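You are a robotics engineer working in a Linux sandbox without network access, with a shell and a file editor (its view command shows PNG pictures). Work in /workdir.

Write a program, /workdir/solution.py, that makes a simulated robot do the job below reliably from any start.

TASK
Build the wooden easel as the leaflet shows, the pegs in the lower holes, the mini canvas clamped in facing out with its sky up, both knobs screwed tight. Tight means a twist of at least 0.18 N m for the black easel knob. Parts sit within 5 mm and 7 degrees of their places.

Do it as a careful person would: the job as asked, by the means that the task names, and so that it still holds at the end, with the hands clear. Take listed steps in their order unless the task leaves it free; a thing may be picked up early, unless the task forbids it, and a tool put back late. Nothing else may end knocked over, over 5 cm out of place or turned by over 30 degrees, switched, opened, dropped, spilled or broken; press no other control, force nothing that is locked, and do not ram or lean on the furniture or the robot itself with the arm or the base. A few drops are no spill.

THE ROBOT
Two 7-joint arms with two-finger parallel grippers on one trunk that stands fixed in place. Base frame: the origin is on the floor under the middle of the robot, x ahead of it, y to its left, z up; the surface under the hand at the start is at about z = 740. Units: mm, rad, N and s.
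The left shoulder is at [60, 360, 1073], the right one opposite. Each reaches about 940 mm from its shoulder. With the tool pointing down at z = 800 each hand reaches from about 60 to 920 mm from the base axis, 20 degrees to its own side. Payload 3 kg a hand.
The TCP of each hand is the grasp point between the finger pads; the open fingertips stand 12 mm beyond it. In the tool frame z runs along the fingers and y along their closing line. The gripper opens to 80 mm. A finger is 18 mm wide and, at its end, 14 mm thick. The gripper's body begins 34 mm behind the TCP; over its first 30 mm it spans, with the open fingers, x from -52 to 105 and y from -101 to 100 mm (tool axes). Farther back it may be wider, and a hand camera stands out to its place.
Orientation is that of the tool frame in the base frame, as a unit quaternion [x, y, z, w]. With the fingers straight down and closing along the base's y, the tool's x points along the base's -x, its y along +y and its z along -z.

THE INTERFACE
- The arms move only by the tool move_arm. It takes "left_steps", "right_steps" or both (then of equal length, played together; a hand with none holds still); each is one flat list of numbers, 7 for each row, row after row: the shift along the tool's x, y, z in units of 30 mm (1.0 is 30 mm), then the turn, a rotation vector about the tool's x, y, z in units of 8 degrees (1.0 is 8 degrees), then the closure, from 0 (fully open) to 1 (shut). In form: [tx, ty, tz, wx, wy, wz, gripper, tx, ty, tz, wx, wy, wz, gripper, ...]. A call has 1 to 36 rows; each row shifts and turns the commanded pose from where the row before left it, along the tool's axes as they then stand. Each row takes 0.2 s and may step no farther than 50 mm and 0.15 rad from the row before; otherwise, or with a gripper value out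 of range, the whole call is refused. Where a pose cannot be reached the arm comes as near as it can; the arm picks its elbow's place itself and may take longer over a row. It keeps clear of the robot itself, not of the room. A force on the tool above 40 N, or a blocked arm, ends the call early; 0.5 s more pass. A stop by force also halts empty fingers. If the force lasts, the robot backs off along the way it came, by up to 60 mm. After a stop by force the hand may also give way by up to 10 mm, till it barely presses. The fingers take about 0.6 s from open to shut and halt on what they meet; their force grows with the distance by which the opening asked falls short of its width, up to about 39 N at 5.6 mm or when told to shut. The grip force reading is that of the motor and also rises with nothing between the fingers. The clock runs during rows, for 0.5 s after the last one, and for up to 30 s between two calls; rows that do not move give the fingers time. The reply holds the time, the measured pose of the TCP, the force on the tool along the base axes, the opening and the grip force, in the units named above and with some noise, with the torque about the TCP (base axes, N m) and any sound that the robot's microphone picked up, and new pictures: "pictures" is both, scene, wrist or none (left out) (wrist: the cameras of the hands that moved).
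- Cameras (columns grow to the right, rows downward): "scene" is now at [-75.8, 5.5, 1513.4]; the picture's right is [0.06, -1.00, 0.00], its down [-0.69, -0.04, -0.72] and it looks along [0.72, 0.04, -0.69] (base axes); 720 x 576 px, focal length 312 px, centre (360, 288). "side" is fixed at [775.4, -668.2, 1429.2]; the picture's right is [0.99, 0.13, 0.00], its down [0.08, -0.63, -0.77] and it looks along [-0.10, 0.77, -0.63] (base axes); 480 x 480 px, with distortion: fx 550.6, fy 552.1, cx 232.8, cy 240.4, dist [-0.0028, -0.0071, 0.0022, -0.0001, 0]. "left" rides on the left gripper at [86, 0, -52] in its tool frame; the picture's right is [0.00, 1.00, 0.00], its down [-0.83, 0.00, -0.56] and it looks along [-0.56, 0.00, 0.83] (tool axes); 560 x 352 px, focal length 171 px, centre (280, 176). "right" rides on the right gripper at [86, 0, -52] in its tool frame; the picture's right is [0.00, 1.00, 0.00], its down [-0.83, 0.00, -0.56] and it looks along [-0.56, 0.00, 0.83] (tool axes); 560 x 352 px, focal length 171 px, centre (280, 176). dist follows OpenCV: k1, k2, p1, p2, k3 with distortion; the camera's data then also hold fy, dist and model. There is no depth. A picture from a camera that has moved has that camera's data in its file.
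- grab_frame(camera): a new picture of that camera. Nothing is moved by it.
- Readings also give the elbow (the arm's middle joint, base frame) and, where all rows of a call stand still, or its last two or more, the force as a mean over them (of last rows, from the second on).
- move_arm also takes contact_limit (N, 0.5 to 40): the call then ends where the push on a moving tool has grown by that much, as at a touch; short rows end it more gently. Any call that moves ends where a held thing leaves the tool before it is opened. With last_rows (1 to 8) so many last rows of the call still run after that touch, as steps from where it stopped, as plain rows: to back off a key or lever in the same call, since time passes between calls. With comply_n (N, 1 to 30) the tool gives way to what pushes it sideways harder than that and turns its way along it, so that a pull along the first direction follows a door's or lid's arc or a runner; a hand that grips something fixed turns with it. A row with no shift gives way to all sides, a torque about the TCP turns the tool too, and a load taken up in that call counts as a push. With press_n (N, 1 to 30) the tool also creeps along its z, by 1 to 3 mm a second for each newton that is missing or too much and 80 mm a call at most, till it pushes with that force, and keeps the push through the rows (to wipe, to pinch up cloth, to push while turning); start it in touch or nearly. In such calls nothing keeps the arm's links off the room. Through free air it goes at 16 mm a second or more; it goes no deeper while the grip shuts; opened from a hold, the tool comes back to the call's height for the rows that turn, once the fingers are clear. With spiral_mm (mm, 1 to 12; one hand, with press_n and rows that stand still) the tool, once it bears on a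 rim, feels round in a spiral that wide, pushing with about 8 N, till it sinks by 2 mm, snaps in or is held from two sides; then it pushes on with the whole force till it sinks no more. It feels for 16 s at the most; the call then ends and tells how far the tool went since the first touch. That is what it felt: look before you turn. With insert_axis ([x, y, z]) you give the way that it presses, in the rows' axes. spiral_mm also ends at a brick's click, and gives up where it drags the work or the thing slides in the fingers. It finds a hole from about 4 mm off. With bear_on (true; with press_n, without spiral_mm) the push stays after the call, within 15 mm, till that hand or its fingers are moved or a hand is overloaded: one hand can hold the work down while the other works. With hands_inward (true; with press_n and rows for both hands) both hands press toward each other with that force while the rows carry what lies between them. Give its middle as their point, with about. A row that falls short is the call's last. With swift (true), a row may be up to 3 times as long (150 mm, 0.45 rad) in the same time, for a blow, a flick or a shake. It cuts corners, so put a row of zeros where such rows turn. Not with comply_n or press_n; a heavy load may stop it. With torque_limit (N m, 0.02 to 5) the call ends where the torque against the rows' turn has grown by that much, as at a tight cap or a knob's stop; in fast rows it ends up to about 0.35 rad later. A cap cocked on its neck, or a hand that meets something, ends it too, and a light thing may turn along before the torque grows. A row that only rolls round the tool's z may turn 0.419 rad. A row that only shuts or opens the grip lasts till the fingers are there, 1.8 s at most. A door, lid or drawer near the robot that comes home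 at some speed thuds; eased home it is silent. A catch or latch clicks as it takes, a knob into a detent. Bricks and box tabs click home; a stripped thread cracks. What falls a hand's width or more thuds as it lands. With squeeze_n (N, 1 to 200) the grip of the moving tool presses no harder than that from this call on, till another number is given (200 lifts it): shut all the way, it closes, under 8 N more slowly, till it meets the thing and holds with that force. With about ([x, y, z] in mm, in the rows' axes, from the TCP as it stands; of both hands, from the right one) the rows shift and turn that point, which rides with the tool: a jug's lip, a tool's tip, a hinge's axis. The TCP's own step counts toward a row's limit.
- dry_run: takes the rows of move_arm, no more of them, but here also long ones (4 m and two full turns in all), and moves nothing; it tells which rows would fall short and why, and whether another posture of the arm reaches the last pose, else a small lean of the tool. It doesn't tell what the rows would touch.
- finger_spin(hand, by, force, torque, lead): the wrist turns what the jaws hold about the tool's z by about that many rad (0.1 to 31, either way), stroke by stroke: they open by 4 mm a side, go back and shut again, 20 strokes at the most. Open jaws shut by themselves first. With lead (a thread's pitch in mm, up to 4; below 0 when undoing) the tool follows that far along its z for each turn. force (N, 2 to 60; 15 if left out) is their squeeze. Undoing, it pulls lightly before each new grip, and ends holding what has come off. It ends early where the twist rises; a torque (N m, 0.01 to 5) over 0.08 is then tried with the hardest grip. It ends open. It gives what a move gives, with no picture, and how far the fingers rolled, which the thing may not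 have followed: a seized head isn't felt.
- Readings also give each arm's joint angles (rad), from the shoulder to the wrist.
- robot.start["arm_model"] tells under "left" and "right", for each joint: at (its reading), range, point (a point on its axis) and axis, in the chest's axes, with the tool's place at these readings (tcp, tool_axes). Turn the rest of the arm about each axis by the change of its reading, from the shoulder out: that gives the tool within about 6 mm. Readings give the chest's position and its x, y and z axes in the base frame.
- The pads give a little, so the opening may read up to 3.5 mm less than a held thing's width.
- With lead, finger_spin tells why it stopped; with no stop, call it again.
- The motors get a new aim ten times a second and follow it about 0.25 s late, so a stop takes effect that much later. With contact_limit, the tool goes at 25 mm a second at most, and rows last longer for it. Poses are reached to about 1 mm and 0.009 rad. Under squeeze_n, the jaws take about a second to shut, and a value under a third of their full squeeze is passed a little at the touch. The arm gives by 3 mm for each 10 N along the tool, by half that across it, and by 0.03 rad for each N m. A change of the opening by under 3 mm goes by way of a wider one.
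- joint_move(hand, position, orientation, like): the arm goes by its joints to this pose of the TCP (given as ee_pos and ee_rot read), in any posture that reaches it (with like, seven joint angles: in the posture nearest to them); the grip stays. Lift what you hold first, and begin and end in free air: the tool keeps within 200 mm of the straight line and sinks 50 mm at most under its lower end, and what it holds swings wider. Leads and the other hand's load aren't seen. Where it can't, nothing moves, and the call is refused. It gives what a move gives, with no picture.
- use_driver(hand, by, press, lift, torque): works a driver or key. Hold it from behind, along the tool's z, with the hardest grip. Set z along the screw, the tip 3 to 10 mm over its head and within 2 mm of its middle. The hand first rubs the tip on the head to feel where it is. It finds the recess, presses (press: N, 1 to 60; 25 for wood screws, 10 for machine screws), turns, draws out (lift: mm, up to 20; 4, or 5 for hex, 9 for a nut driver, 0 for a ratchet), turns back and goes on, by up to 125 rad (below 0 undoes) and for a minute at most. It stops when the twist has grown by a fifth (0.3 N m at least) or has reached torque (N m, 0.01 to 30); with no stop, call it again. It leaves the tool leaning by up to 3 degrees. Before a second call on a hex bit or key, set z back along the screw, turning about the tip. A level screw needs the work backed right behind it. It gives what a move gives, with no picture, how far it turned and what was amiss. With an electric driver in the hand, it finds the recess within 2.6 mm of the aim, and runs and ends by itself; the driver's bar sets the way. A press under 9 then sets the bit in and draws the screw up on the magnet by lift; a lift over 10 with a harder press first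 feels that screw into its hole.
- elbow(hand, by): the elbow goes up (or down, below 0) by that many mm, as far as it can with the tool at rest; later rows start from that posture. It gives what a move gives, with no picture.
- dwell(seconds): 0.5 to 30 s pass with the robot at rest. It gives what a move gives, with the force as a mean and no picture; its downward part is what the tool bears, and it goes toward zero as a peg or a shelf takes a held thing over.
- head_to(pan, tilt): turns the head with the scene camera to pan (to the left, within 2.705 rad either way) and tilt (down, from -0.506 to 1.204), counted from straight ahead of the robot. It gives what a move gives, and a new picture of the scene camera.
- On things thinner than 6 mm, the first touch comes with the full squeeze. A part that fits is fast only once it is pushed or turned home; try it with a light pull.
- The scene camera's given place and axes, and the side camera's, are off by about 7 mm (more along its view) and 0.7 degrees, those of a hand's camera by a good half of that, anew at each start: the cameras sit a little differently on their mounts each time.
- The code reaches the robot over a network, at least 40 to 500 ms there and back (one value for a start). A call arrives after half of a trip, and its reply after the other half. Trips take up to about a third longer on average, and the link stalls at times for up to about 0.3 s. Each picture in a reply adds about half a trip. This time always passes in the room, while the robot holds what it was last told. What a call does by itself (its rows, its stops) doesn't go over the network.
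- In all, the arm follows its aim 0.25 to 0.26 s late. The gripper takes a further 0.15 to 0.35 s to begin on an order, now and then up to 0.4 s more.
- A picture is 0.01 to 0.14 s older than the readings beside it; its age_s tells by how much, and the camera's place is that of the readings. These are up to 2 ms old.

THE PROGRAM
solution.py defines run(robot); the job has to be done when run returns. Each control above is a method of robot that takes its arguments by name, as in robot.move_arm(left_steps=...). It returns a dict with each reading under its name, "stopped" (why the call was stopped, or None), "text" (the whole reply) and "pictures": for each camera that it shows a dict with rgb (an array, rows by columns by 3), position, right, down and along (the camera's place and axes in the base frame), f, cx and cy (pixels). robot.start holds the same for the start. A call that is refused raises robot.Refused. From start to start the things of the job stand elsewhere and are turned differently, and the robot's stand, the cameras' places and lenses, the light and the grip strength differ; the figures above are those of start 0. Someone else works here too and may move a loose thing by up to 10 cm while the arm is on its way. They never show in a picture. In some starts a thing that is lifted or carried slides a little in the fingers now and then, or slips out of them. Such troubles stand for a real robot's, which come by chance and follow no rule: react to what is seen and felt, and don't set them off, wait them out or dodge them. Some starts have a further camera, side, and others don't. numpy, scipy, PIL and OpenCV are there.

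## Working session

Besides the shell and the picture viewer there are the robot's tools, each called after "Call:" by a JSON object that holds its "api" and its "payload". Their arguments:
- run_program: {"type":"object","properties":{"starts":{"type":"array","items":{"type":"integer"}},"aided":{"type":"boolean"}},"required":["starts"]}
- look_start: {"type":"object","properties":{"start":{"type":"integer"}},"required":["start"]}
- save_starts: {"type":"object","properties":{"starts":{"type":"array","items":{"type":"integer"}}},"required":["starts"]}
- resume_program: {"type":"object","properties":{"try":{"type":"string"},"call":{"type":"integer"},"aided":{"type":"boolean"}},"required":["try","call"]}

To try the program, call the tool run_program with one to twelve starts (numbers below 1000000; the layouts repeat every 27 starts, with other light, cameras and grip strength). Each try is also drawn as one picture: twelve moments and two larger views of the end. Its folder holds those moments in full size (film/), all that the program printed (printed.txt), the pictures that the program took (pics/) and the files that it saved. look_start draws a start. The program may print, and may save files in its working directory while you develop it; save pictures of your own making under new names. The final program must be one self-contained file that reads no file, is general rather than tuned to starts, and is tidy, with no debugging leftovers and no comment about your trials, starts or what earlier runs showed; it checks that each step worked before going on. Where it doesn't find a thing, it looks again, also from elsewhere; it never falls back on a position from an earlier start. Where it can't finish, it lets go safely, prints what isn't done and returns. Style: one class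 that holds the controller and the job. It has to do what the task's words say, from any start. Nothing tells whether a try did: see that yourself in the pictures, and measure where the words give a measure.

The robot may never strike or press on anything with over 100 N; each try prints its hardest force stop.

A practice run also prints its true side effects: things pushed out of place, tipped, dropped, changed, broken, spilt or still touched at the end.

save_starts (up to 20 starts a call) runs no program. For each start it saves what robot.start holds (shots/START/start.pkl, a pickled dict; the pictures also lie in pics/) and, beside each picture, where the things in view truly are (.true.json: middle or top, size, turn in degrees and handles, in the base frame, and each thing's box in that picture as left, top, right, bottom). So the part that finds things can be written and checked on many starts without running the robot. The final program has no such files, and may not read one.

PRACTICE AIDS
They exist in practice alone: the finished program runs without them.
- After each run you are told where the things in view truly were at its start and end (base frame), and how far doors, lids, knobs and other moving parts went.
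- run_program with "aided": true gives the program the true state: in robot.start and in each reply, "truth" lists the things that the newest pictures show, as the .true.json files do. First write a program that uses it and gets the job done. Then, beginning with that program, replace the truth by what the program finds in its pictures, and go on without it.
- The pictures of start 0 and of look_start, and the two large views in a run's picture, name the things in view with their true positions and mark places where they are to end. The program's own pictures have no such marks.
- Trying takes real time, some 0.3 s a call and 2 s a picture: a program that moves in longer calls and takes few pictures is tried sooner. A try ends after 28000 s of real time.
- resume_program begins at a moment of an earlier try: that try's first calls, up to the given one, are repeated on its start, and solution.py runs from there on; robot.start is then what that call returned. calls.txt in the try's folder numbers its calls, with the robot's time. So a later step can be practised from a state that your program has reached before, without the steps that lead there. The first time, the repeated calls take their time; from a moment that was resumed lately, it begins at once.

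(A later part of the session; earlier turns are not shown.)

```bash
cd /workdir; cat src/m_motion.py
```

```text
# ---------------------------------------------------------------- the controller

HANDS = ('left', 'right')
OTHER = {'left': 'right', 'right': 'left'}
OUTWARD = {'left': 1, 'right': -1}
CELL, GRID_CORNER, GRID_SIZE = 2.0, np.array([440.0, -700.0]), (330, 800)    # the map of the table
TABLE = 740.0
TABLETOP = [box((480, -1500, TABLE - 200), (1400, 900, TABLE))]
HOVER = shift(0, 0, -45)    # where the hand waits before a grip
STATIONS = {    # places of a hand's camera for a survey: x, y, height, bearing, tilt
    'left': [(520, 380, 320, 0, 0), (520, 80, 320, 0, 10), (680, 130, 290, -90, 34),
             (850, 130, 300, 180, 30), (860, 400, 300, 180, 30), (660, 540, 300, -90, 20)],
    'right': [(520, -330, 320, 0, 0), (520, -60, 320, 0, 10), (680, -120, 290, 90, 34),
              (850, -130, 300, 180, 30), (870, -380, 300, 180, 30), (640, -400, 300, 90, 25)]}
CAMERA = shift(86, 0, -52) @ turn(Y, -34) @ turn(Z, 90)     # a hand's camera in the tool's frame
SIGHTS = np.array([turn(Z, bearing) @ turn(Y, 90 + dip) @ shift(z=-distance) @ turn(Z, roll)    # cameras round a point
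                   for bearing in range(0, 360, 20) for dip in (5, 25, 50, 75)
                   for distance in (160, 210, 270) for roll in range(30, 360, 60)])
FIXTURES = ('stand', 'block')
FOUND, SURE = 0.25, 0.42    # how well the pictures must bear out a part: from afar and from near by
KNOB_FOUND = 0.5            # any small black thing looks somewhat like a knob


class Easel:
    """Finds the parts with the hands' cameras and builds the easel. A step that does not work
    raises RuntimeError; the robot then clears its hands, looks again and repeats the step."""

    def __init__(self, robot):
        self.robot = robot
        start = robot.start
        chest = pose(start['chest position'], np.array(start['chest axes']).T)
        self.arm = {hand: arm_from_model(start['arm_model'][hand], chest) for hand in HANDS}
        self.held, self.in_tool, self.grip, self.at_work = (dict.fromkeys(HANDS) for _ in range(4))
        self.note(start)
        self.aim = dict(self.tool)
        self.opening = dict.fromkeys(HANDS, 80.0)
        self.parts = [SimpleNamespace(kind=kind, pose=None, seat=None) for kind in (
            'base trough ledge clamp canvas stand knob knob block upright upright crown peg peg').split()]
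        self.base = self.parts[0]
        self.room = [box((500, -900, TABLE), (1100, 900, TABLE + 160)),     # until the table is mapped
                     box((1000, -900, TABLE), (1200, 900, TABLE + 310))]
        self.outline = None
        self.mounting = dict.fromkeys(HANDS, shift())
        self.table_tone = {}
        self.surveys = 0
        self.holder = 'right'   # the hand that did not hold the easel down last
        self.reserve = 0.01     # how near a joint may come to its limit

    # ------------------------------------------------------------ readings and rows

    def note(self, reply):
        self.reply = reply
        self.tool = {hand: pose(reply[hand + '_ee_pos'],
                                Rotation.from_quat(reply[hand + '_ee_rot']).as_matrix())
                     for hand in HANDS}
        self.joints = {hand: np.array(reply[hand + '_joint angles']) for hand in HANDS}
        self.width = {hand: reply[hand + '_grip_width'] for hand in HANDS}
        for hand, part in self.held.items():
            if part:
                self.place(part, self.tool[hand] @ self.in_tool[hand])
        return reply

    def drive(self, hand, poses, **options):
        """Runs the tool through the poses, one row each. Tells whether it got to the end."""
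        for first in range(0, len(poses), 36):
            rows, at = [], self.aim[hand]
            for T in poses[first:first + 36]:
                step, at = inverse(at) @ T, T
                rows += [*step[:3, 3] / 30, *np.degrees(rotvec(step[:3, :3])) / 8,
                         1 - self.opening[hand] / 80]
            steps = {hand + '_steps': [float(value) for value in rows]}
            reply = self.note(self.robot.move_arm(pictures='none', **steps, **options))
            distance, angle = apart(self.tool[hand], at)
            arrived = not reply['stopped'] and distance < 9 and angle < 4
            self.aim[hand] = at if arrived else self.tool[hand]
            if self.held[hand] and self.width[hand] < self.grip[hand].width / 2:
                part, self.held[hand] = self.held[hand], None
                self.place(part, None)
                raise RuntimeError('the %s slipped out of the fingers' % part.kind)
            if not arrived:
                return False
        return True

    def line(self, hand, goal, step=20, degrees=5, **options):
        return self.drive(hand, between(self.aim[hand], goal, step, degrees), **options)

    def settle(self, hand, goal, tolerance=0.5):
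        """Steps on till the measured pose, not just the commanded one, is at the goal."""
        for _ in range(3):
            distance, angle = apart(self.tool[hand], goal)
            if distance < tolerance and angle < 0.3:
                break
            self.aim[hand] = self.tool[hand]
            if not self.line(hand, goal, contact_limit=4):
                break

    def fingers(self, hand, opening, **options):
        self.opening[hand] = float(np.clip(opening, 0, 80))
        self.drive(hand, [self.aim[hand]], **options)

    # ------------------------------------------------------------ where things are

    def known(self, but=()):
        return [part for part in self.parts
                if part.pose is not None and not any(part is other for other in but)]

    def loose(self, kind):
        return [part for part in self.known() if part.kind == kind and part.seat is None]

    def group(self, part):
        """The part and, if it is the base, all that has been fitted to it."""
        return [part] + [other for other in self.parts if part is self.base and other.seat is not None]

    def place(self, part, T):
        part.pose = T
        for other in self.group(part)[1:]:
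            other.pose = None if T is None else T @ RAIL @ other.seat

    def shape(self, part):
        return SOLIDS[part.kind] + [solid for other in self.group(part)[1:]
                                    for solid in placed(RAIL @ other.seat, SOLIDS[other.kind])]

    def solids(self, parts, shapes=SOLIDS):
        return [solid for part in parts for solid in placed(part.pose, shapes[part.kind])]

    def surroundings(self, part):
        return self.room + self.solids(self.known(self.group(part)))

    def obstacles(self, hand, but=()):
        """Everything on the table that the hand does not hold, and the other arm."""
        held = self.group(self.held[hand]) if self.held[hand] else []
        return self.room + self.solids(self.known([*but, *held])) + self.arm_boxes(OTHER[hand])

    def arm_boxes(self, hand):
        middles, radii = link_spheres(self.arm[hand], self.joints[hand])
        boxes = [(pose(middle), np.full(3, 0.85 * r)) for middle, r in zip(middles[0], radii)]
        return boxes + placed(self.tool[hand], PALM + finger_boxes(self.width[hand]))

    def body(self, hand):
        part = self.held[hand]
        if part is None:
            return PALM + finger_boxes(self.opening[hand])
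        return PALM + finger_boxes(self.width[hand]) + placed(self.in_tool[hand], self.shape(part))

    def inside_table(self, points):
        """How far each point lies within the table's outline."""
        edges = unit(np.roll(self.outline, -1, 0) - self.outline)
        return ((points[..., None, :2] - self.outline) * edges[:, ::-1] * (-1, 1)).sum(-1).min(-1)

    # ------------------------------------------------------------ planning the arms' ways

    def link_gaps(self, hand, Q, obstacles):
        middles, radii = link_spheres(self.arm[hand], Q)
        return (point_gaps(middles, within(obstacles, middles, 140) + TABLETOP).min(-1) - radii).min(-1)

    def postures(self, hand, targets):
        """For each target, postures that reach it, and how much joint room each has."""
        arm, targets = self.arm[hand], np.asarray(targets).reshape(-1, 4, 4)
        seeds = np.array([[0, 0.4, 0, 1.8, wrist, 1.0, roll]
                          for wrist in (-1.8, 0, 1.8) for roll in (-2.6, -0.8, 1.0)])
        Q = np.tile(seeds, (len(targets), 1, 1))
        way = targets[:, :3, 3] - 200 * targets[:, :3, 2] - arm.points[1]
        Q[..., 0] = (np.arctan2(way[:, 1], way[:, 0]) * arm.axes[0, 2])[:, None]
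        Q, reached = solve(arm, np.repeat(targets, len(seeds), 0), Q.reshape(-1, 7), 45, 0.12)
        room = np.where(reached, joint_room(arm, Q), -1)
        if reached.any():
            room[reached] = np.minimum(room[reached], self.link_gaps(hand, Q[reached], self.obstacles(hand)) / 25)
        return Q.reshape(len(targets), -1, 7), room.reshape(len(targets), -1)

    def follow(self, hand, paths, start):
        """The postures that the arm goes through along each path, and whether it can."""
        arm, length = self.arm[hand], max(map(len, paths))
        poses = np.array([path + path[-1:] * (length - len(path)) for path in paths])
        Q, track = np.broadcast_to(start, (len(paths), 7)), []
        possible, least = np.ones(len(paths), bool), np.minimum(self.reserve, joint_room(arm, Q) - 0.01)
        for i in range(length):
            after, reached = solve(arm, poses[:, i], Q, 8)
            possible &= reached & (np.abs(after - Q).max(1) < 0.7) & (joint_room(arm, after) > least)
            Q = after
            track.append(Q)
        return poses, np.stack(track, 1), possible

    def candidates(self, hand, goal):
        """Paths to the goal: over arches of several heights, with the turns that suit the joints."""
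        arm, start, now = self.arm[hand], self.aim[hand], self.joints[hand]
        Q, room = self.postures(hand, [goal])
        ends = []
        for i in np.argsort(np.abs(Q[0] - now).sum(1)):
            if room[0, i] > 0 and all(np.abs(Q[0, i] - q).max() > 0.8 for q in ends):
                ends.append(Q[0, i])
        swings = [[start, goal]] + [
            [start, *forward(arm, now + np.linspace(0, 1, 5)[1:-1, None] * (q - now))[0], goal] for q in ends[:3]]
        top = max(start[2, 3], goal[2, 3])
        for swing, lift, pull in itertools.product(swings, (0, 40, 100, 170, 260), (0, 0.6)):
            corners = [T[:3, 3] + (top + lift - T[2, 3]) * (Z + pull * unit((arm.points[1] - T[:3, 3]) * (1, 1, 0)))
                       for T in (start, goal)]
            stations = [pose(at, T[:3, :3]) for at, T in zip(np.linspace(*corners, len(swing)), swing)]
            yield through([start, *stations, goal], 28 if self.held[hand] else 35, 7)

    def route(self, hand, goal, then=()):
        """Rows through free air to the goal, from which the arm can go on through `then`."""
        paths = list(self.candidates(hand, goal))
        poses, track, possible = self.follow(hand, paths, self.joints[hand])
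        _, onward, goes_on = self.follow(hand, [through([goal, *then], 30, 7)] * len(paths), track[:, -1])
        obstacles, body = self.obstacles(hand), self.body(hand)
        needed = [min(12, clearance([self.aim[hand], goal], body, boxes).min() - 1.5)
                  for boxes in (obstacles, TABLETOP)]
        best = np.inf, None
        for k in sorted(np.nonzero(possible & goes_on)[0], key=lambda k: len(paths[k])):
            n = len(paths[k])
            if n > best[0]:
                break
            gaps = [clearance(poses[k, :n], body, boxes) for boxes in (obstacles, TABLETOP)]
            links = self.link_gaps(hand, np.r_[track[k, :n], onward[k]], obstacles)
            if (np.min(gaps, 1) < needed).any() or links.min() < min(0, links[0] - 1):
                continue
            room = joint_room(self.arm[hand], np.r_[track[k, n // 4:], onward[k]]).min()
            cost = (n + 0.5 * np.maximum(30 - np.min([*gaps, links[:n] + 15], 0), 0).sum()
                    + 150 * max(0.3 - room, 0))
            if self.held[hand]:
                middles = (poses[k, :n] @ self.in_tool[hand] @ bulk(self.held[hand].kind)[0])[:, :3, 3]
                cost += 0.1 * np.maximum(30 - self.inside_table(middles), 0).sum()
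            if cost < best[0]:
                best = cost, paths[k]
        return best[1]

    def go(self, hand, path):
        """Drives a planned path; the last rows make up for the drift on the way."""
        if path is None:
            raise RuntimeError('the %s hand finds no way' % hand)
        for rows in filter(None, (path[:-3], path[-3:])):
            if not self.drive(hand, through([self.aim[hand], *rows], 48, 8.4)):
                raise RuntimeError('the %s hand was stopped on its way' % hand)
            self.aim[hand] = self.tool[hand]

    def travel(self, hand, goal, then=()):
        self.go(hand, self.route(hand, goal, then))

    def way_out(self, hand):
        """Rows that take the hand up and back to the robot, if need be first backing off."""
        for back in (0, 70, 140, 210):
            start = self.aim[hand] @ shift(z=-back)
            trial, out = self.imagine(), through([self.aim[hand], start], 25, 5) * bool(back)
            trial.reserve = self.reserve
            if out and not trial.slide(hand, out):
                break
            for y in (430, 250, 100):
                goal = shift(430, y * OUTWARD[hand], TABLE + 330) @ DOWN
                for T in (goal, pose(goal[:3, 3], start[:3, :3]), goal @ turn(Z, 150), goal @ turn(Z, -150)):
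                    path = trial.route(hand, T)
                    if path:
                        return out + path
        return None

    def rest(self, hand):
        """Puts the arm out of the way, in its plain posture."""
        arm, goal = self.arm[hand], shift(430, 430 * OUTWARD[hand], TABLE + 330) @ DOWN
        posture = solve(arm, goal, [0, 0, 0, 2.2, 0, 1.0, 0])[0][0]
        if max(apart(self.aim[hand], goal)) > 8:
            path = self.way_out(hand)
            if path:
                self.go(hand, path)
            else:
                self.line(hand, moved(self.aim[hand], (-30, 0, 70)), contact_limit=8)
                swing, obstacles = np.linspace(self.joints[hand], posture, 40), self.obstacles(hand)
                if (clearance(forward(arm, swing)[0], self.body(hand), obstacles + TABLETOP).min() < 10
                        or self.link_gaps(hand, swing, obstacles).min() < -10):
                    raise RuntimeError('the %s hand cannot get clear' % hand)
        if np.abs(posture - self.joints[hand]).max() > 0.3:
            self.note(self.robot.joint_move(
                hand=hand, position=goal[:3, 3].tolist(), like=posture.tolist(),
                orientation=Rotation.from_matrix(goal[:3, :3]).as_quat().tolist()))
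            self.aim[hand] = self.tool[hand]

    # ------------------------------------------------------------ choosing hand, grip and way

    def imagine(self, more_room=()):
        """A copy of the controller to plan with."""
        trial = copy.copy(self)
        for name in ('aim', 'tool', 'joints', 'opening', 'width', 'held', 'in_tool'):
            setattr(trial, name, dict(getattr(self, name)))
        trial.room, trial.reserve = self.room + list(more_room), 0.06
        return trial

    def ease(self, hand, part, poses, grips, taking=False):
        """The cost of holding the part at each pose with each grip; infinite where the hand cannot."""
        tools = np.array(poses)[:, None] @ np.array([grip.slack @ grip.pose if taking else grip.pose for grip in grips])
        openings = np.array([grip.opening for grip in grips])
        obstacles, gaps = self.obstacles(hand, [part]), np.zeros(tools.shape[:2])
        for opening in set(openings):
            body, alike = PALM + finger_boxes(opening), tools[:, openings == opening]
            gaps[:, openings == opening] = np.min(
                [clearance(alike, body, obstacles, 10), clearance(alike @ HOVER, body, obstacles, 10),
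                 8 * clearance(alike, body, TABLETOP, 2)], 0).reshape(len(poses), -1)
        costs = np.where(gaps > 1, 4 * np.maximum(10 - gaps, 0), np.inf)
        free = np.isfinite(costs)
        if free.any():
            Q, room = self.postures(hand, tools[free])
            hovers = np.repeat(tools[free] @ HOVER, Q.shape[1], 0)
            Q, reached = solve(self.arm[hand], hovers, Q.reshape(-1, 7), 6)
            room = np.minimum(room, np.where(reached, joint_room(self.arm[hand], Q), -1).reshape(room.shape)).max(1)
            costs[free] += np.where(room > 0.05, 150 * np.maximum(0.35 - room, 0), np.inf)
        return costs

    def slide(self, hand, path, but=()):
        """In imagination: runs the hand through the poses. Tells whether it can, without touching."""
        track, possible = self.follow(hand, [path], self.joints[hand])[1:]
        body, obstacles = PALM + finger_boxes(self.width[hand]), self.obstacles(hand, but)
        gaps = clearance([self.aim[hand], *path], body, obstacles, 3)
        self.aim[hand], self.tool[hand], self.joints[hand] = path[-1], path[-1], track[0, -1]
        return possible[0] and gaps.min() > min(1, gaps[0] - 0.5)

    def glide(self, hand, tools, *but):
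        """In imagination: goes through free air to the first pose and straight on through the others."""
        path = self.route(hand, tools[0], tools[1:])
        return path and self.slide(hand, path + through(tools, 15, 5), but)

    def rehearse(self, plan):
        trial, hand, grip = self.imagine(), plan.hand, plan.grip
        at = plan.part.pose @ plan.spin @ grip.slack @ grip.pose
        trial.opening[hand] = trial.width[hand] = grip.opening
        if not trial.glide(hand, [at @ HOVER, at, moved(at, grip.lift * Z)], plan.part):
            return False
        trial.held[hand], trial.in_tool[hand], trial.width[hand] = plan.part, inverse(grip.pose), grip.width
        return trial.glide(hand, [T @ grip.pose for T in plan.way.poses], plan.part)

    def choose(self, part, grips, ways, hands=HANDS):
        """The best hand, grip and way; a way lists the part's poses from free air to its place."""
        spins = spins_of(part.kind)
        plans = []
        for hand in hands if grips and ways else ():
            taking = self.ease(hand, part, part.pose @ spins, grips, True) + [grip.cost for grip in grips]
            best = [i for i in np.argsort(taking.min(0))[:max(10, 400 // len(ways))] if taking[:, i].min() < np.inf]
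            if best:
                placing = self.ease(hand, part, [way.poses[-1] for way in ways], [grips[i] for i in best])
                plans += [SimpleNamespace(part=part, hand=hand, grip=grips[i], way=way, spin=spins[k],
                                          cost=taking[k, i] + cost + way.cost)
                          for way, costs in zip(ways, placing) for i, cost in zip(best, costs)
                          for k in np.nonzero(taking[:, i] + cost < np.inf)[0]]
        plans.sort(key=lambda plan: plan.cost)
        return next(filter(self.rehearse, plans[:8] + plans[8::len(plans) // 20 + 1]), None)
```

```bash
cd /workdir; cat src/n_vision.py
```

```text
    # ------------------------------------------------------------ pictures

    def look(self, hand):
        return self.view_of(hand, self.robot.grab_frame(camera=hand)['pictures'][hand])

    def peer(self, hand, points, wishes):
        """Looks at the points from near by, about along one of the wished directions."""
        self.opening[hand] = 80.0
        cameras = pose(np.mean(points, 0)) @ SIGHTS
        tools, eyes = cameras @ inverse(CAMERA), cameras[:, :3, 3]
        screens = self.room + self.arm_boxes(OTHER[hand]) + self.solids(self.known(), CORES)
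        costs = (np.degrees(np.arccos(0.999 * (cameras[:, :3, 2] @ unit(wishes).T).max(1)))
                 + 0.25 * np.linalg.norm(SIGHTS[:, :3, 3], axis=1) + 25 * tools[:, 2, 2]
                 + 90 * np.mean([hidden(point, eyes, screens) for point in points], 0))
        free = np.nonzero(clearance(tools, self.body(hand), self.obstacles(hand) + TABLETOP) > 20)[0]
        best = free[np.argsort(costs[free])[:150]]
        Q, room = self.postures(hand, tools[best])
        effort = 6 * np.abs(Q - self.joints[hand]).sum(2) - 60 * np.minimum(room, 0.4)
        costs = costs[best] + np.where(room > 0.2, effort, np.inf).min(1)
        for tool in tools[best[np.argsort(costs)[:12:2]]]:
            trial = self.imagine()
            if trial.glide(hand, [tool]) and trial.way_out(hand):
                self.travel(hand, tool)
                break
        view = self.look(hand)
        self.rest(hand)
        return view

    def view_of(self, hand, picture):
        axes = Rotation.from_matrix(np.c_[picture['right'], picture['down'], picture['along']])
        view = SimpleNamespace(
            hand=hand, given=pose(picture['position'], axes.as_matrix()), f=picture['f'],
            centre=np.array([picture['cx'], picture['cy']]) - 0.5, image=picture['rgb'].astype(np.float32),
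            arms=self.arm_boxes(OTHER[hand])
            + placed(self.tool[hand], grown(PALM[:1] + finger_boxes(self.width[hand]), 1.5)))
        tone = tones(view.image)
        if hand not in self.table_tone:
            spots = lattice([box((520, -600, TABLE), (950, 700, TABLE))], (25, 70, 1))
            spots = spots[self.in_sight(view, spots, view.arms)]
            self.table_tone[hand] = usual_tone(read(tone, self.project(view, spots)))
        tone -= self.table_tone[hand]
        view.colours = colour_maps(tone - table_light(tone))
        return view

    def camera(self, view):
        return view.given @ self.mounting[view.hand]

    def project(self, view, points):
        local = apply(inverse(self.camera(view)), points)
        return view.centre + view.f * local[:, :2] / np.maximum(local[:, 2:], 1e-3)

    def in_sight(self, view, points, blockers):
        pixels = self.project(view, points)
        seen = ((pixels > 2) & (pixels < np.array(view.image.shape[1::-1]) - 3)).all(1)
        seen[seen] = ~hidden(self.camera(view)[:3, 3], points[seen], blockers)
        return seen

    def cover(self, view, boxes):
        """The pixels that the boxes fill."""
        mask, camera = np.zeros(view.image.shape[:2], np.uint8), self.camera(view)
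        for solid in boxes:
            points = lattice([solid], np.maximum(4, solid[1] // 25).astype(int))
            points = points[(points - camera[:3, 3]) @ camera[:3, 2] > 5]
            if len(points):
                cv2.fillConvexPoly(mask, cv2.convexHull(self.project(view, points).round().astype(np.int32)), 1)
        return mask

    def blockers(self, view, part):
        """What may hide the part in this view."""
        eye = self.camera(view)[:3, 3]
        boxes = view.arms + grown(self.solids(self.known([part]), CORES), -0.4)
        points = apply(part.pose, lattice(SOLIDS[part.kind]))
        rays = np.linspace(eye, points.mean(0), 12)
        spread = np.linalg.norm(points - points.mean(0), axis=1).max() * np.linspace(0, 1, 12)
        near = (point_gaps(rays, boxes).T < spread + np.linalg.norm(rays[1] - eye)).any(1)
        return list(itertools.compress(boxes, near))

    # ------------------------------------------------------------ fitting the parts to the pictures

    def traces(self, views, parts):
        """The points on the parts' edges that each view should show."""
        traces = []
        for view, part in itertools.product(views, parts):
            eye = apply(inverse(part.pose), self.camera(view)[:3, 3])
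            distance = point_gaps(eye, SOLIDS[part.kind]).min()
            points, directions = edge_points(part.kind, eye, max(1.2, 2.5 * distance / view.f))
            seen = ~hidden(eye, points, grown(CORES[part.kind], -0.4))
            seen[seen] = self.in_sight(view, apply(part.pose, points[seen]), self.blockers(view, part))
            if seen.sum() > 3:
                traces.append(SimpleNamespace(view=view, part=part, points=points[seen],
                                              directions=directions[seen]))
        return traces

    def measure(self, traces, freedoms, reach):
        """Edge strengths across the traces, and how far each freedom would move them (pixels)."""
        strengths, effects = [], []
        for trace in traces:
            view, camera = trace.view, self.camera(trace.view)
            points = apply(trace.part.pose, trace.points)
            pixels = self.project(view, points)
            ahead = self.project(view, apply(trace.part.pose, trace.points + trace.directions))
            normals = unit((ahead - pixels + 1e-9)[:, ::-1] * (1, -1))
            depth = (points - camera[:3, 3]) @ camera[:3, 2:3]
            slope = np.c_[view.f * normals, -((pixels - view.centre) * normals).sum(1)] / depth
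            stride = np.maximum(1, 0.65 * np.linalg.norm(slope, axis=1, keepdims=True))    # coarser near by
            offsets, strength = contrast(view.image, pixels, stride * normals, reach)
            slope = slope / stride @ camera[:3, :3].T
            columns = [np.zeros((len(points), 0))]
            for freedom in freedoms:
                if freedom.hand:
                    sign, frame = -(freedom.hand == view.hand), camera
                else:
                    sign, frame = any(trace.part is part for part in freedom.parts), freedom.frame
                lever = np.cross(points - frame[:3, 3], slope)
                columns.append(sign * np.c_[slope @ frame[:3, :3], lever @ frame[:3, :3]] * freedom.spread)
            strengths.append(strength)
            effects.append(np.hstack(columns))
        return offsets, np.concatenate(strengths), np.concatenate(effects)

    def freedom(self, parts, frame, shifts, degrees, hand=None):
        """Lets the parts, or a hand's camera, move by about so much along and about frame's axes."""
        return SimpleNamespace(parts=parts, frame=frame, hand=hand, used=np.zeros(6),
                               spread=np.r_[shifts, np.radians(degrees)].astype(float))

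    def sliding(self, parts, mm, degrees):
        """The freedom of things that stand on the table."""
        middle = (parts[0].pose @ bulk(parts[0].kind)[0])[:3, 3]
        return self.freedom(parts, pose(middle), (mm, mm, 0), (0, 0, degrees))

    def use(self, freedom, amounts):
        freedom.used += amounts
        step = twist(amounts * freedom.spread)
        if freedom.hand:
            self.mounting[freedom.hand] = self.mounting[freedom.hand] @ step
        for part in freedom.parts:
            part.pose = rigid(freedom.frame @ step @ inverse(freedom.frame) @ part.pose)

    def scan(self, traces, freedom):
        """Tries a grid over the three weightiest motions of a freedom, then each of them finely."""
        offsets, strength, effect = self.measure(traces, [freedom], 10)
        rows = np.nonzero(effect.any(1))[0]
        if not len(rows):
            return
        strength, effect = np.sqrt(np.minimum(strength[rows], 0.5)), effect[rows]

        def best(trials, weights):
            rows = np.nonzero(weights > 0.2)[0]
            rows = rows[::len(rows) // 900 + 1]
            index = np.clip(np.round(2 * (trials @ effect[rows].T - offsets[0])), 0, len(offsets) - 1)
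            merit = strength[rows, index.astype(int)] @ weights[rows] + 1
            return trials[np.argmax(merit * (1 - 0.006 * ((trials + freedom.used) ** 2).sum(1)))]

        sizes = np.sqrt((effect ** 2).mean(0))
        motions, axes = np.argsort(-sizes)[:3], [np.zeros(1)] * 6
        for i in motions:
            half = int(min(7, np.ceil(3 * sizes[i])))
            axes[i] = np.arange(-half, half + 1) * 2.5 / max(half, 1)
        amounts = best(np.array(list(itertools.product(*axes))), np.ones(len(rows)))
        for i in motions[sizes[motions] > 0]:
            trials = np.where(np.arange(6) == i, np.linspace(-2.5, 2.5, 41)[:, None], amounts)
            amounts = best(trials, np.abs(effect[:, i]) / np.abs(effect[:, i]).max())
        self.use(freedom, amounts)

    def fit(self, views, freedoms, parts=(), scan=()):
        """Moves the parts and cameras till their edges lie on those in the pictures.

        Freedoms given under scan are first searched coarsely."""
        parts = {id(part): part for group in (parts, *(f.parts for f in freedoms)) for part in group}
        traces = self.traces(views, parts.values())
        if not traces:
            return
        for freedom in scan:
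            self.scan(traces, freedom)
        for reach in (2.5, 2, 2, 1.5, 1.5):
            offsets, strength, effect = self.measure(traces, freedoms, reach)
            miss, height = nearest_edge(offsets, strength)
            weight = ramp(height, 0.02, 0.15) / (1 + (3 * miss / reach) ** 2)
            used = np.concatenate([freedom.used for freedom in freedoms])
            amounts = np.linalg.solve(effect.T @ (weight[:, None] * effect) + np.eye(len(used)),
                                      effect.T @ (weight * miss) - used)
            for freedom, amount in zip(freedoms, amounts.reshape(-1, 6)):
                self.use(freedom, amount)

    def share(self, views, part, points, colour, facing=None):
        """The share of these points of the part that show the colour; None if hardly any is seen."""
        values = []
        for view in views:
            eye = apply(inverse(part.pose), self.camera(view)[:3, 3])
            if facing is None or unit(eye - points.mean(0)) @ facing > 0.2:
                seen = apply(part.pose, points)
                seen = seen[self.in_sight(view, seen, self.blockers(view, part))]
                values += list(read(view.colours[colour], self.project(view, seen)).ravel())
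        return np.mean(values) if len(values) >= 8 else None

    def support(self, views, part):
        """How well the views bear out the part at its pose, from 0 to 1: by the share of it that
        shows in the right colour, and the share found of its edges and of those that fix it lengthwise."""
        colour = COLOUR[part.kind]
        patches = [(lattice([bulk(part.kind)], (7, 3, 7), 2.5), colour)] + PAINTING * (part.kind == 'canvas')
        shares = [share for patch in patches if (share := self.share(views, part, *patch)) is not None]
        traces = self.traces(views, [part])
        if not traces or not shares:
            return 0.0
        lengthwise = self.freedom([part], part.pose, np.eye(3)[bulk(part.kind)[1].argmax()], (0, 0, 0))
        offsets, strength, effect = self.measure(traces, [lengthwise], 2)
        miss, height = nearest_edge(offsets, strength)
        found = ramp(height, 0.02, 0.1) * ramp(np.abs(miss), 1.3, 0.6)
        weights = ramp(np.abs(effect).sum(1), 0.05, 0.25)
        ends = (found @ weights + 3 * found.mean()) / (weights.sum() + 3)
        alone = 1.0
        if part.kind in HALOS and part.seat is None:
            alone = ramp(self.share(views, part, HALOS[part.kind], colour) or 0, 0.7, 0.3)
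        DEBUG(part, shares + [alone, ends], found)
        return alone * ramp(np.mean(shares), 0.15, 0.85) * min(ends, found.mean()) * len(found) / (len(found) + 20)

    # ------------------------------------------------------------ finding the parts

    def overhead(self, view, image, height):
        """An image of the view laid on the grid of the table at a height; -1 where it shows nothing."""
        inward = inverse(self.camera(view))
        plane = np.c_[CELL * inward[:3, :2], apply(inward, (*GRID_CORNER, TABLE + height))]
        lens = np.array([[view.f, 0, view.centre[0]], [0, view.f, view.centre[1]], [0, 0, 1]])
        laid = cv2.warpPerspective(image, lens @ plane, GRID_SIZE, borderValue=-1,
                                   flags=cv2.INTER_NEAREST | cv2.WARP_INVERSE_MAP)
        columns, rows = np.meshgrid(*map(np.arange, GRID_SIZE), sparse=True)
        return np.where(plane[2, 0] * columns + plane[2, 1] * rows + plane[2, 2] > 10, laid, -1)

    def layers(self, views, colour, height, boxes):
        """For each view, how well each cell of the grid fits the colour; -1 where it is hidden."""
        return np.array([self.overhead(view, np.where(
            self.cover(view, grown(view.arms, 2.5) + boxes), -1, view.colours[colour]), height)
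            for view in views], np.float32)

    def map_table(self, views):
        """Finds the table's outline."""
        layers = self.layers(views, 'thing', 1, [])
        bare = ((layers >= 0) & (layers < 0.3)).any(0).astype(np.uint8)
        _, labels, sizes, _ = cv2.connectedComponentsWithStats(cv2.erode(bare, np.ones((5, 5))))
        largest = labels == 1 + np.argmax(sizes[1:, cv2.CC_STAT_AREA])
        outline = cv2.approxPolyDP(cv2.convexHull(cv2.findNonZero(largest.astype(np.uint8))), 2, True)
        self.on_table = cv2.dilate(cv2.fillConvexPoly(0 * bare, outline, 1), np.ones((5, 5)))
        self.outline = GRID_CORNER + CELL * outline[:, 0]

    def map_room(self, views):
        """Puts boxes round whatever else is on the table: where no view sees through to bare table."""
        known = grown(self.solids(self.known()), 5)
        left = self.outline[:, 1].max()
        self.room = [box((0, left, TABLE), (1400, left + 100, 1700))]     # a wall may stand at the table's end
        allowed = cv2.erode(self.on_table, np.ones((11, 11)), borderValue=1)
        allowed[:, GRID_SIZE[0] // 2:] = 1
        for solid in grown(known, 8):
            cells = (lattice([solid])[:, :2] - GRID_CORNER) / CELL
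            cv2.fillConvexPoly(allowed, cv2.convexHull(cells.round().astype(np.int32)), 0)
        for low, high in ((3, 25), (25, 55), (55, 95), (95, 160), (160, 230), (230, 300)):
            layers = self.layers(views, 'thing', low, known + grown(self.room[:1], 20))
            filled = (layers > 0.7).any(0) & ~((layers >= 0) & (layers < 0.3)).any(0) & (allowed > 0)
            filled = cv2.morphologyEx(filled.astype(np.uint8), cv2.MORPH_OPEN, np.ones((5, 5)))
            allowed &= cv2.erode(filled, np.ones((11, 11))) if low > 50 else cv2.dilate(filled, np.ones((31, 31)))
            for tile in tiles(filled):
                near, far = GRID_CORNER + CELL * (np.reshape(tile, (2, 2)) - 0.5)
                self.room.append(box((*near, TABLE), (*far, TABLE + high)))

    def guesses(self, views, part, rest):
        """Poses in which the part may be lying in this way."""
        boxes = [solid for solid in grown(self.solids(self.known([part])), 1.5)
                 if lattice([solid])[:, 2].max() > TABLE + rest.height - 6]
        layers = self.layers(views, rest.colour or COLOUR[part.kind], rest.height, boxes)
        seen = layers >= 0
        evidence = ((layers * seen).sum(0) / (seen.sum(0) + 0.15 * len(views) ** 0.5)) ** 2 * self.on_table
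        places = rectangles(evidence.astype(np.float32), rest.length / CELL, rest.width / CELL,
                            3 if rest.length > 60 else 7)
        return [shift(*(GRID_CORNER + CELL * np.array([column, row])), TABLE) @ turn(Z, angle) @ frame
                for column, row, angle in places for frame in rest.frames]

    def hints(self, part):
        """The stand is likely to be under the canvas, and the block under the knobs."""
        if part.kind == 'stand':
            return [canvas.pose @ shift(z=TABLE - canvas.pose[2, 3]) for canvas in self.loose('canvas')]
        knobs = [knob.pose[:2, 3] for knob in self.loose('knob')] * (part.kind == 'block')
        return [shift(*a, TABLE) @ turn(Z, np.degrees(np.arctan2(*(b - a)[::-1]))) @ shift(-20)
                for a, b in itertools.permutations(knobs, 2)]

    def best_of(self, views, part, poses, mm=2.5, degrees=1.5):
        """Fits the part from each of the poses and keeps the one that the views bear out best."""
        others = self.solids(self.known(self.group(part)))
        best = (KNOB_FOUND if part.kind == 'knob' else FOUND), None
        for T in poses:
            if clearance(T, [bulk(part.kind)], others)[0] > -mm - 2:
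                self.place(part, T)
                freedom = self.sliding(self.group(part), mm, degrees)
                self.fit(views, [freedom], scan=[freedom])
                merit = self.support(views, part)
                if merit > best[0]:
                    best = merit, part.pose
        self.place(part, best[1])
        return best[0] if part.pose is not None else 0

    def search(self, views, part):
        self.place(part, None)
        poses = [T for rest in RESTS[part.kind] for T in self.guesses(views, part, rest)]
        return self.best_of(views, part, self.hints(part) + poses)

    def calibrate(self, views, scan=0):
        """Finds how the cameras sit on the hands, together with the places of the known parts."""
        cameras = [self.freedom([], None, (4, 4, 6), (0.5, 0.5, 0.5), hand) for hand in HANDS]
        places = [self.sliding(self.group(part), 3, 2) for part in self.known() if part.seat is None]
        if places:
            self.fit(views, cameras + places, scan=(cameras + places) * scan)

    def recognise(self, views):
        """Checks the parts that are known, and searches for the others."""
        first = not self.known()
        if self.outline is None:
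            self.map_table(views)
        if first:
            self.search(views, self.base)
            self.calibrate(views, 2)
            self.search(views, self.base)
            self.calibrate(views)
        for part in self.known():
            if part.seat is None:
                self.best_of(views, part, [part.pose])
        for part in self.parts:
            if part.pose is None and part.seat is None:
                self.search(views, part)
        if first:
            self.calibrate(views)
            self.map_table(views)
        self.map_room(views)

    def survey(self):
        """Looks over the whole table with both hands, each time from somewhat different places."""
        views = []
        nudge = 25 * self.surveys ** 0.5 * apply(turn(Z, 137 * self.surveys), X)
        self.surveys += 1
        self.rest('right')
        for hand in HANDS:
            self.opening[hand] = 80.0
            for x, y, height, bearing, tilt in STATIONS[hand]:
                station = shift(x, y, TABLE + height) @ turn(Z, bearing) @ DOWN @ turn(Y, tilt) @ shift(-86, 0, 52)
                for by in (nudge, nudge + 90 * OUTWARD[hand] * Y, (-40, 0, 100)):
                    goal = moved(station, by)
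                    roomy = clearance(goal, self.body(hand), self.obstacles(hand))[0] > 20
                    path = roomy and self.route(hand, goal)
                    if path:
                        self.go(hand, path)
                        views.append(self.look(hand))
                        break
            self.rest(hand)
        self.recognise(views)
```

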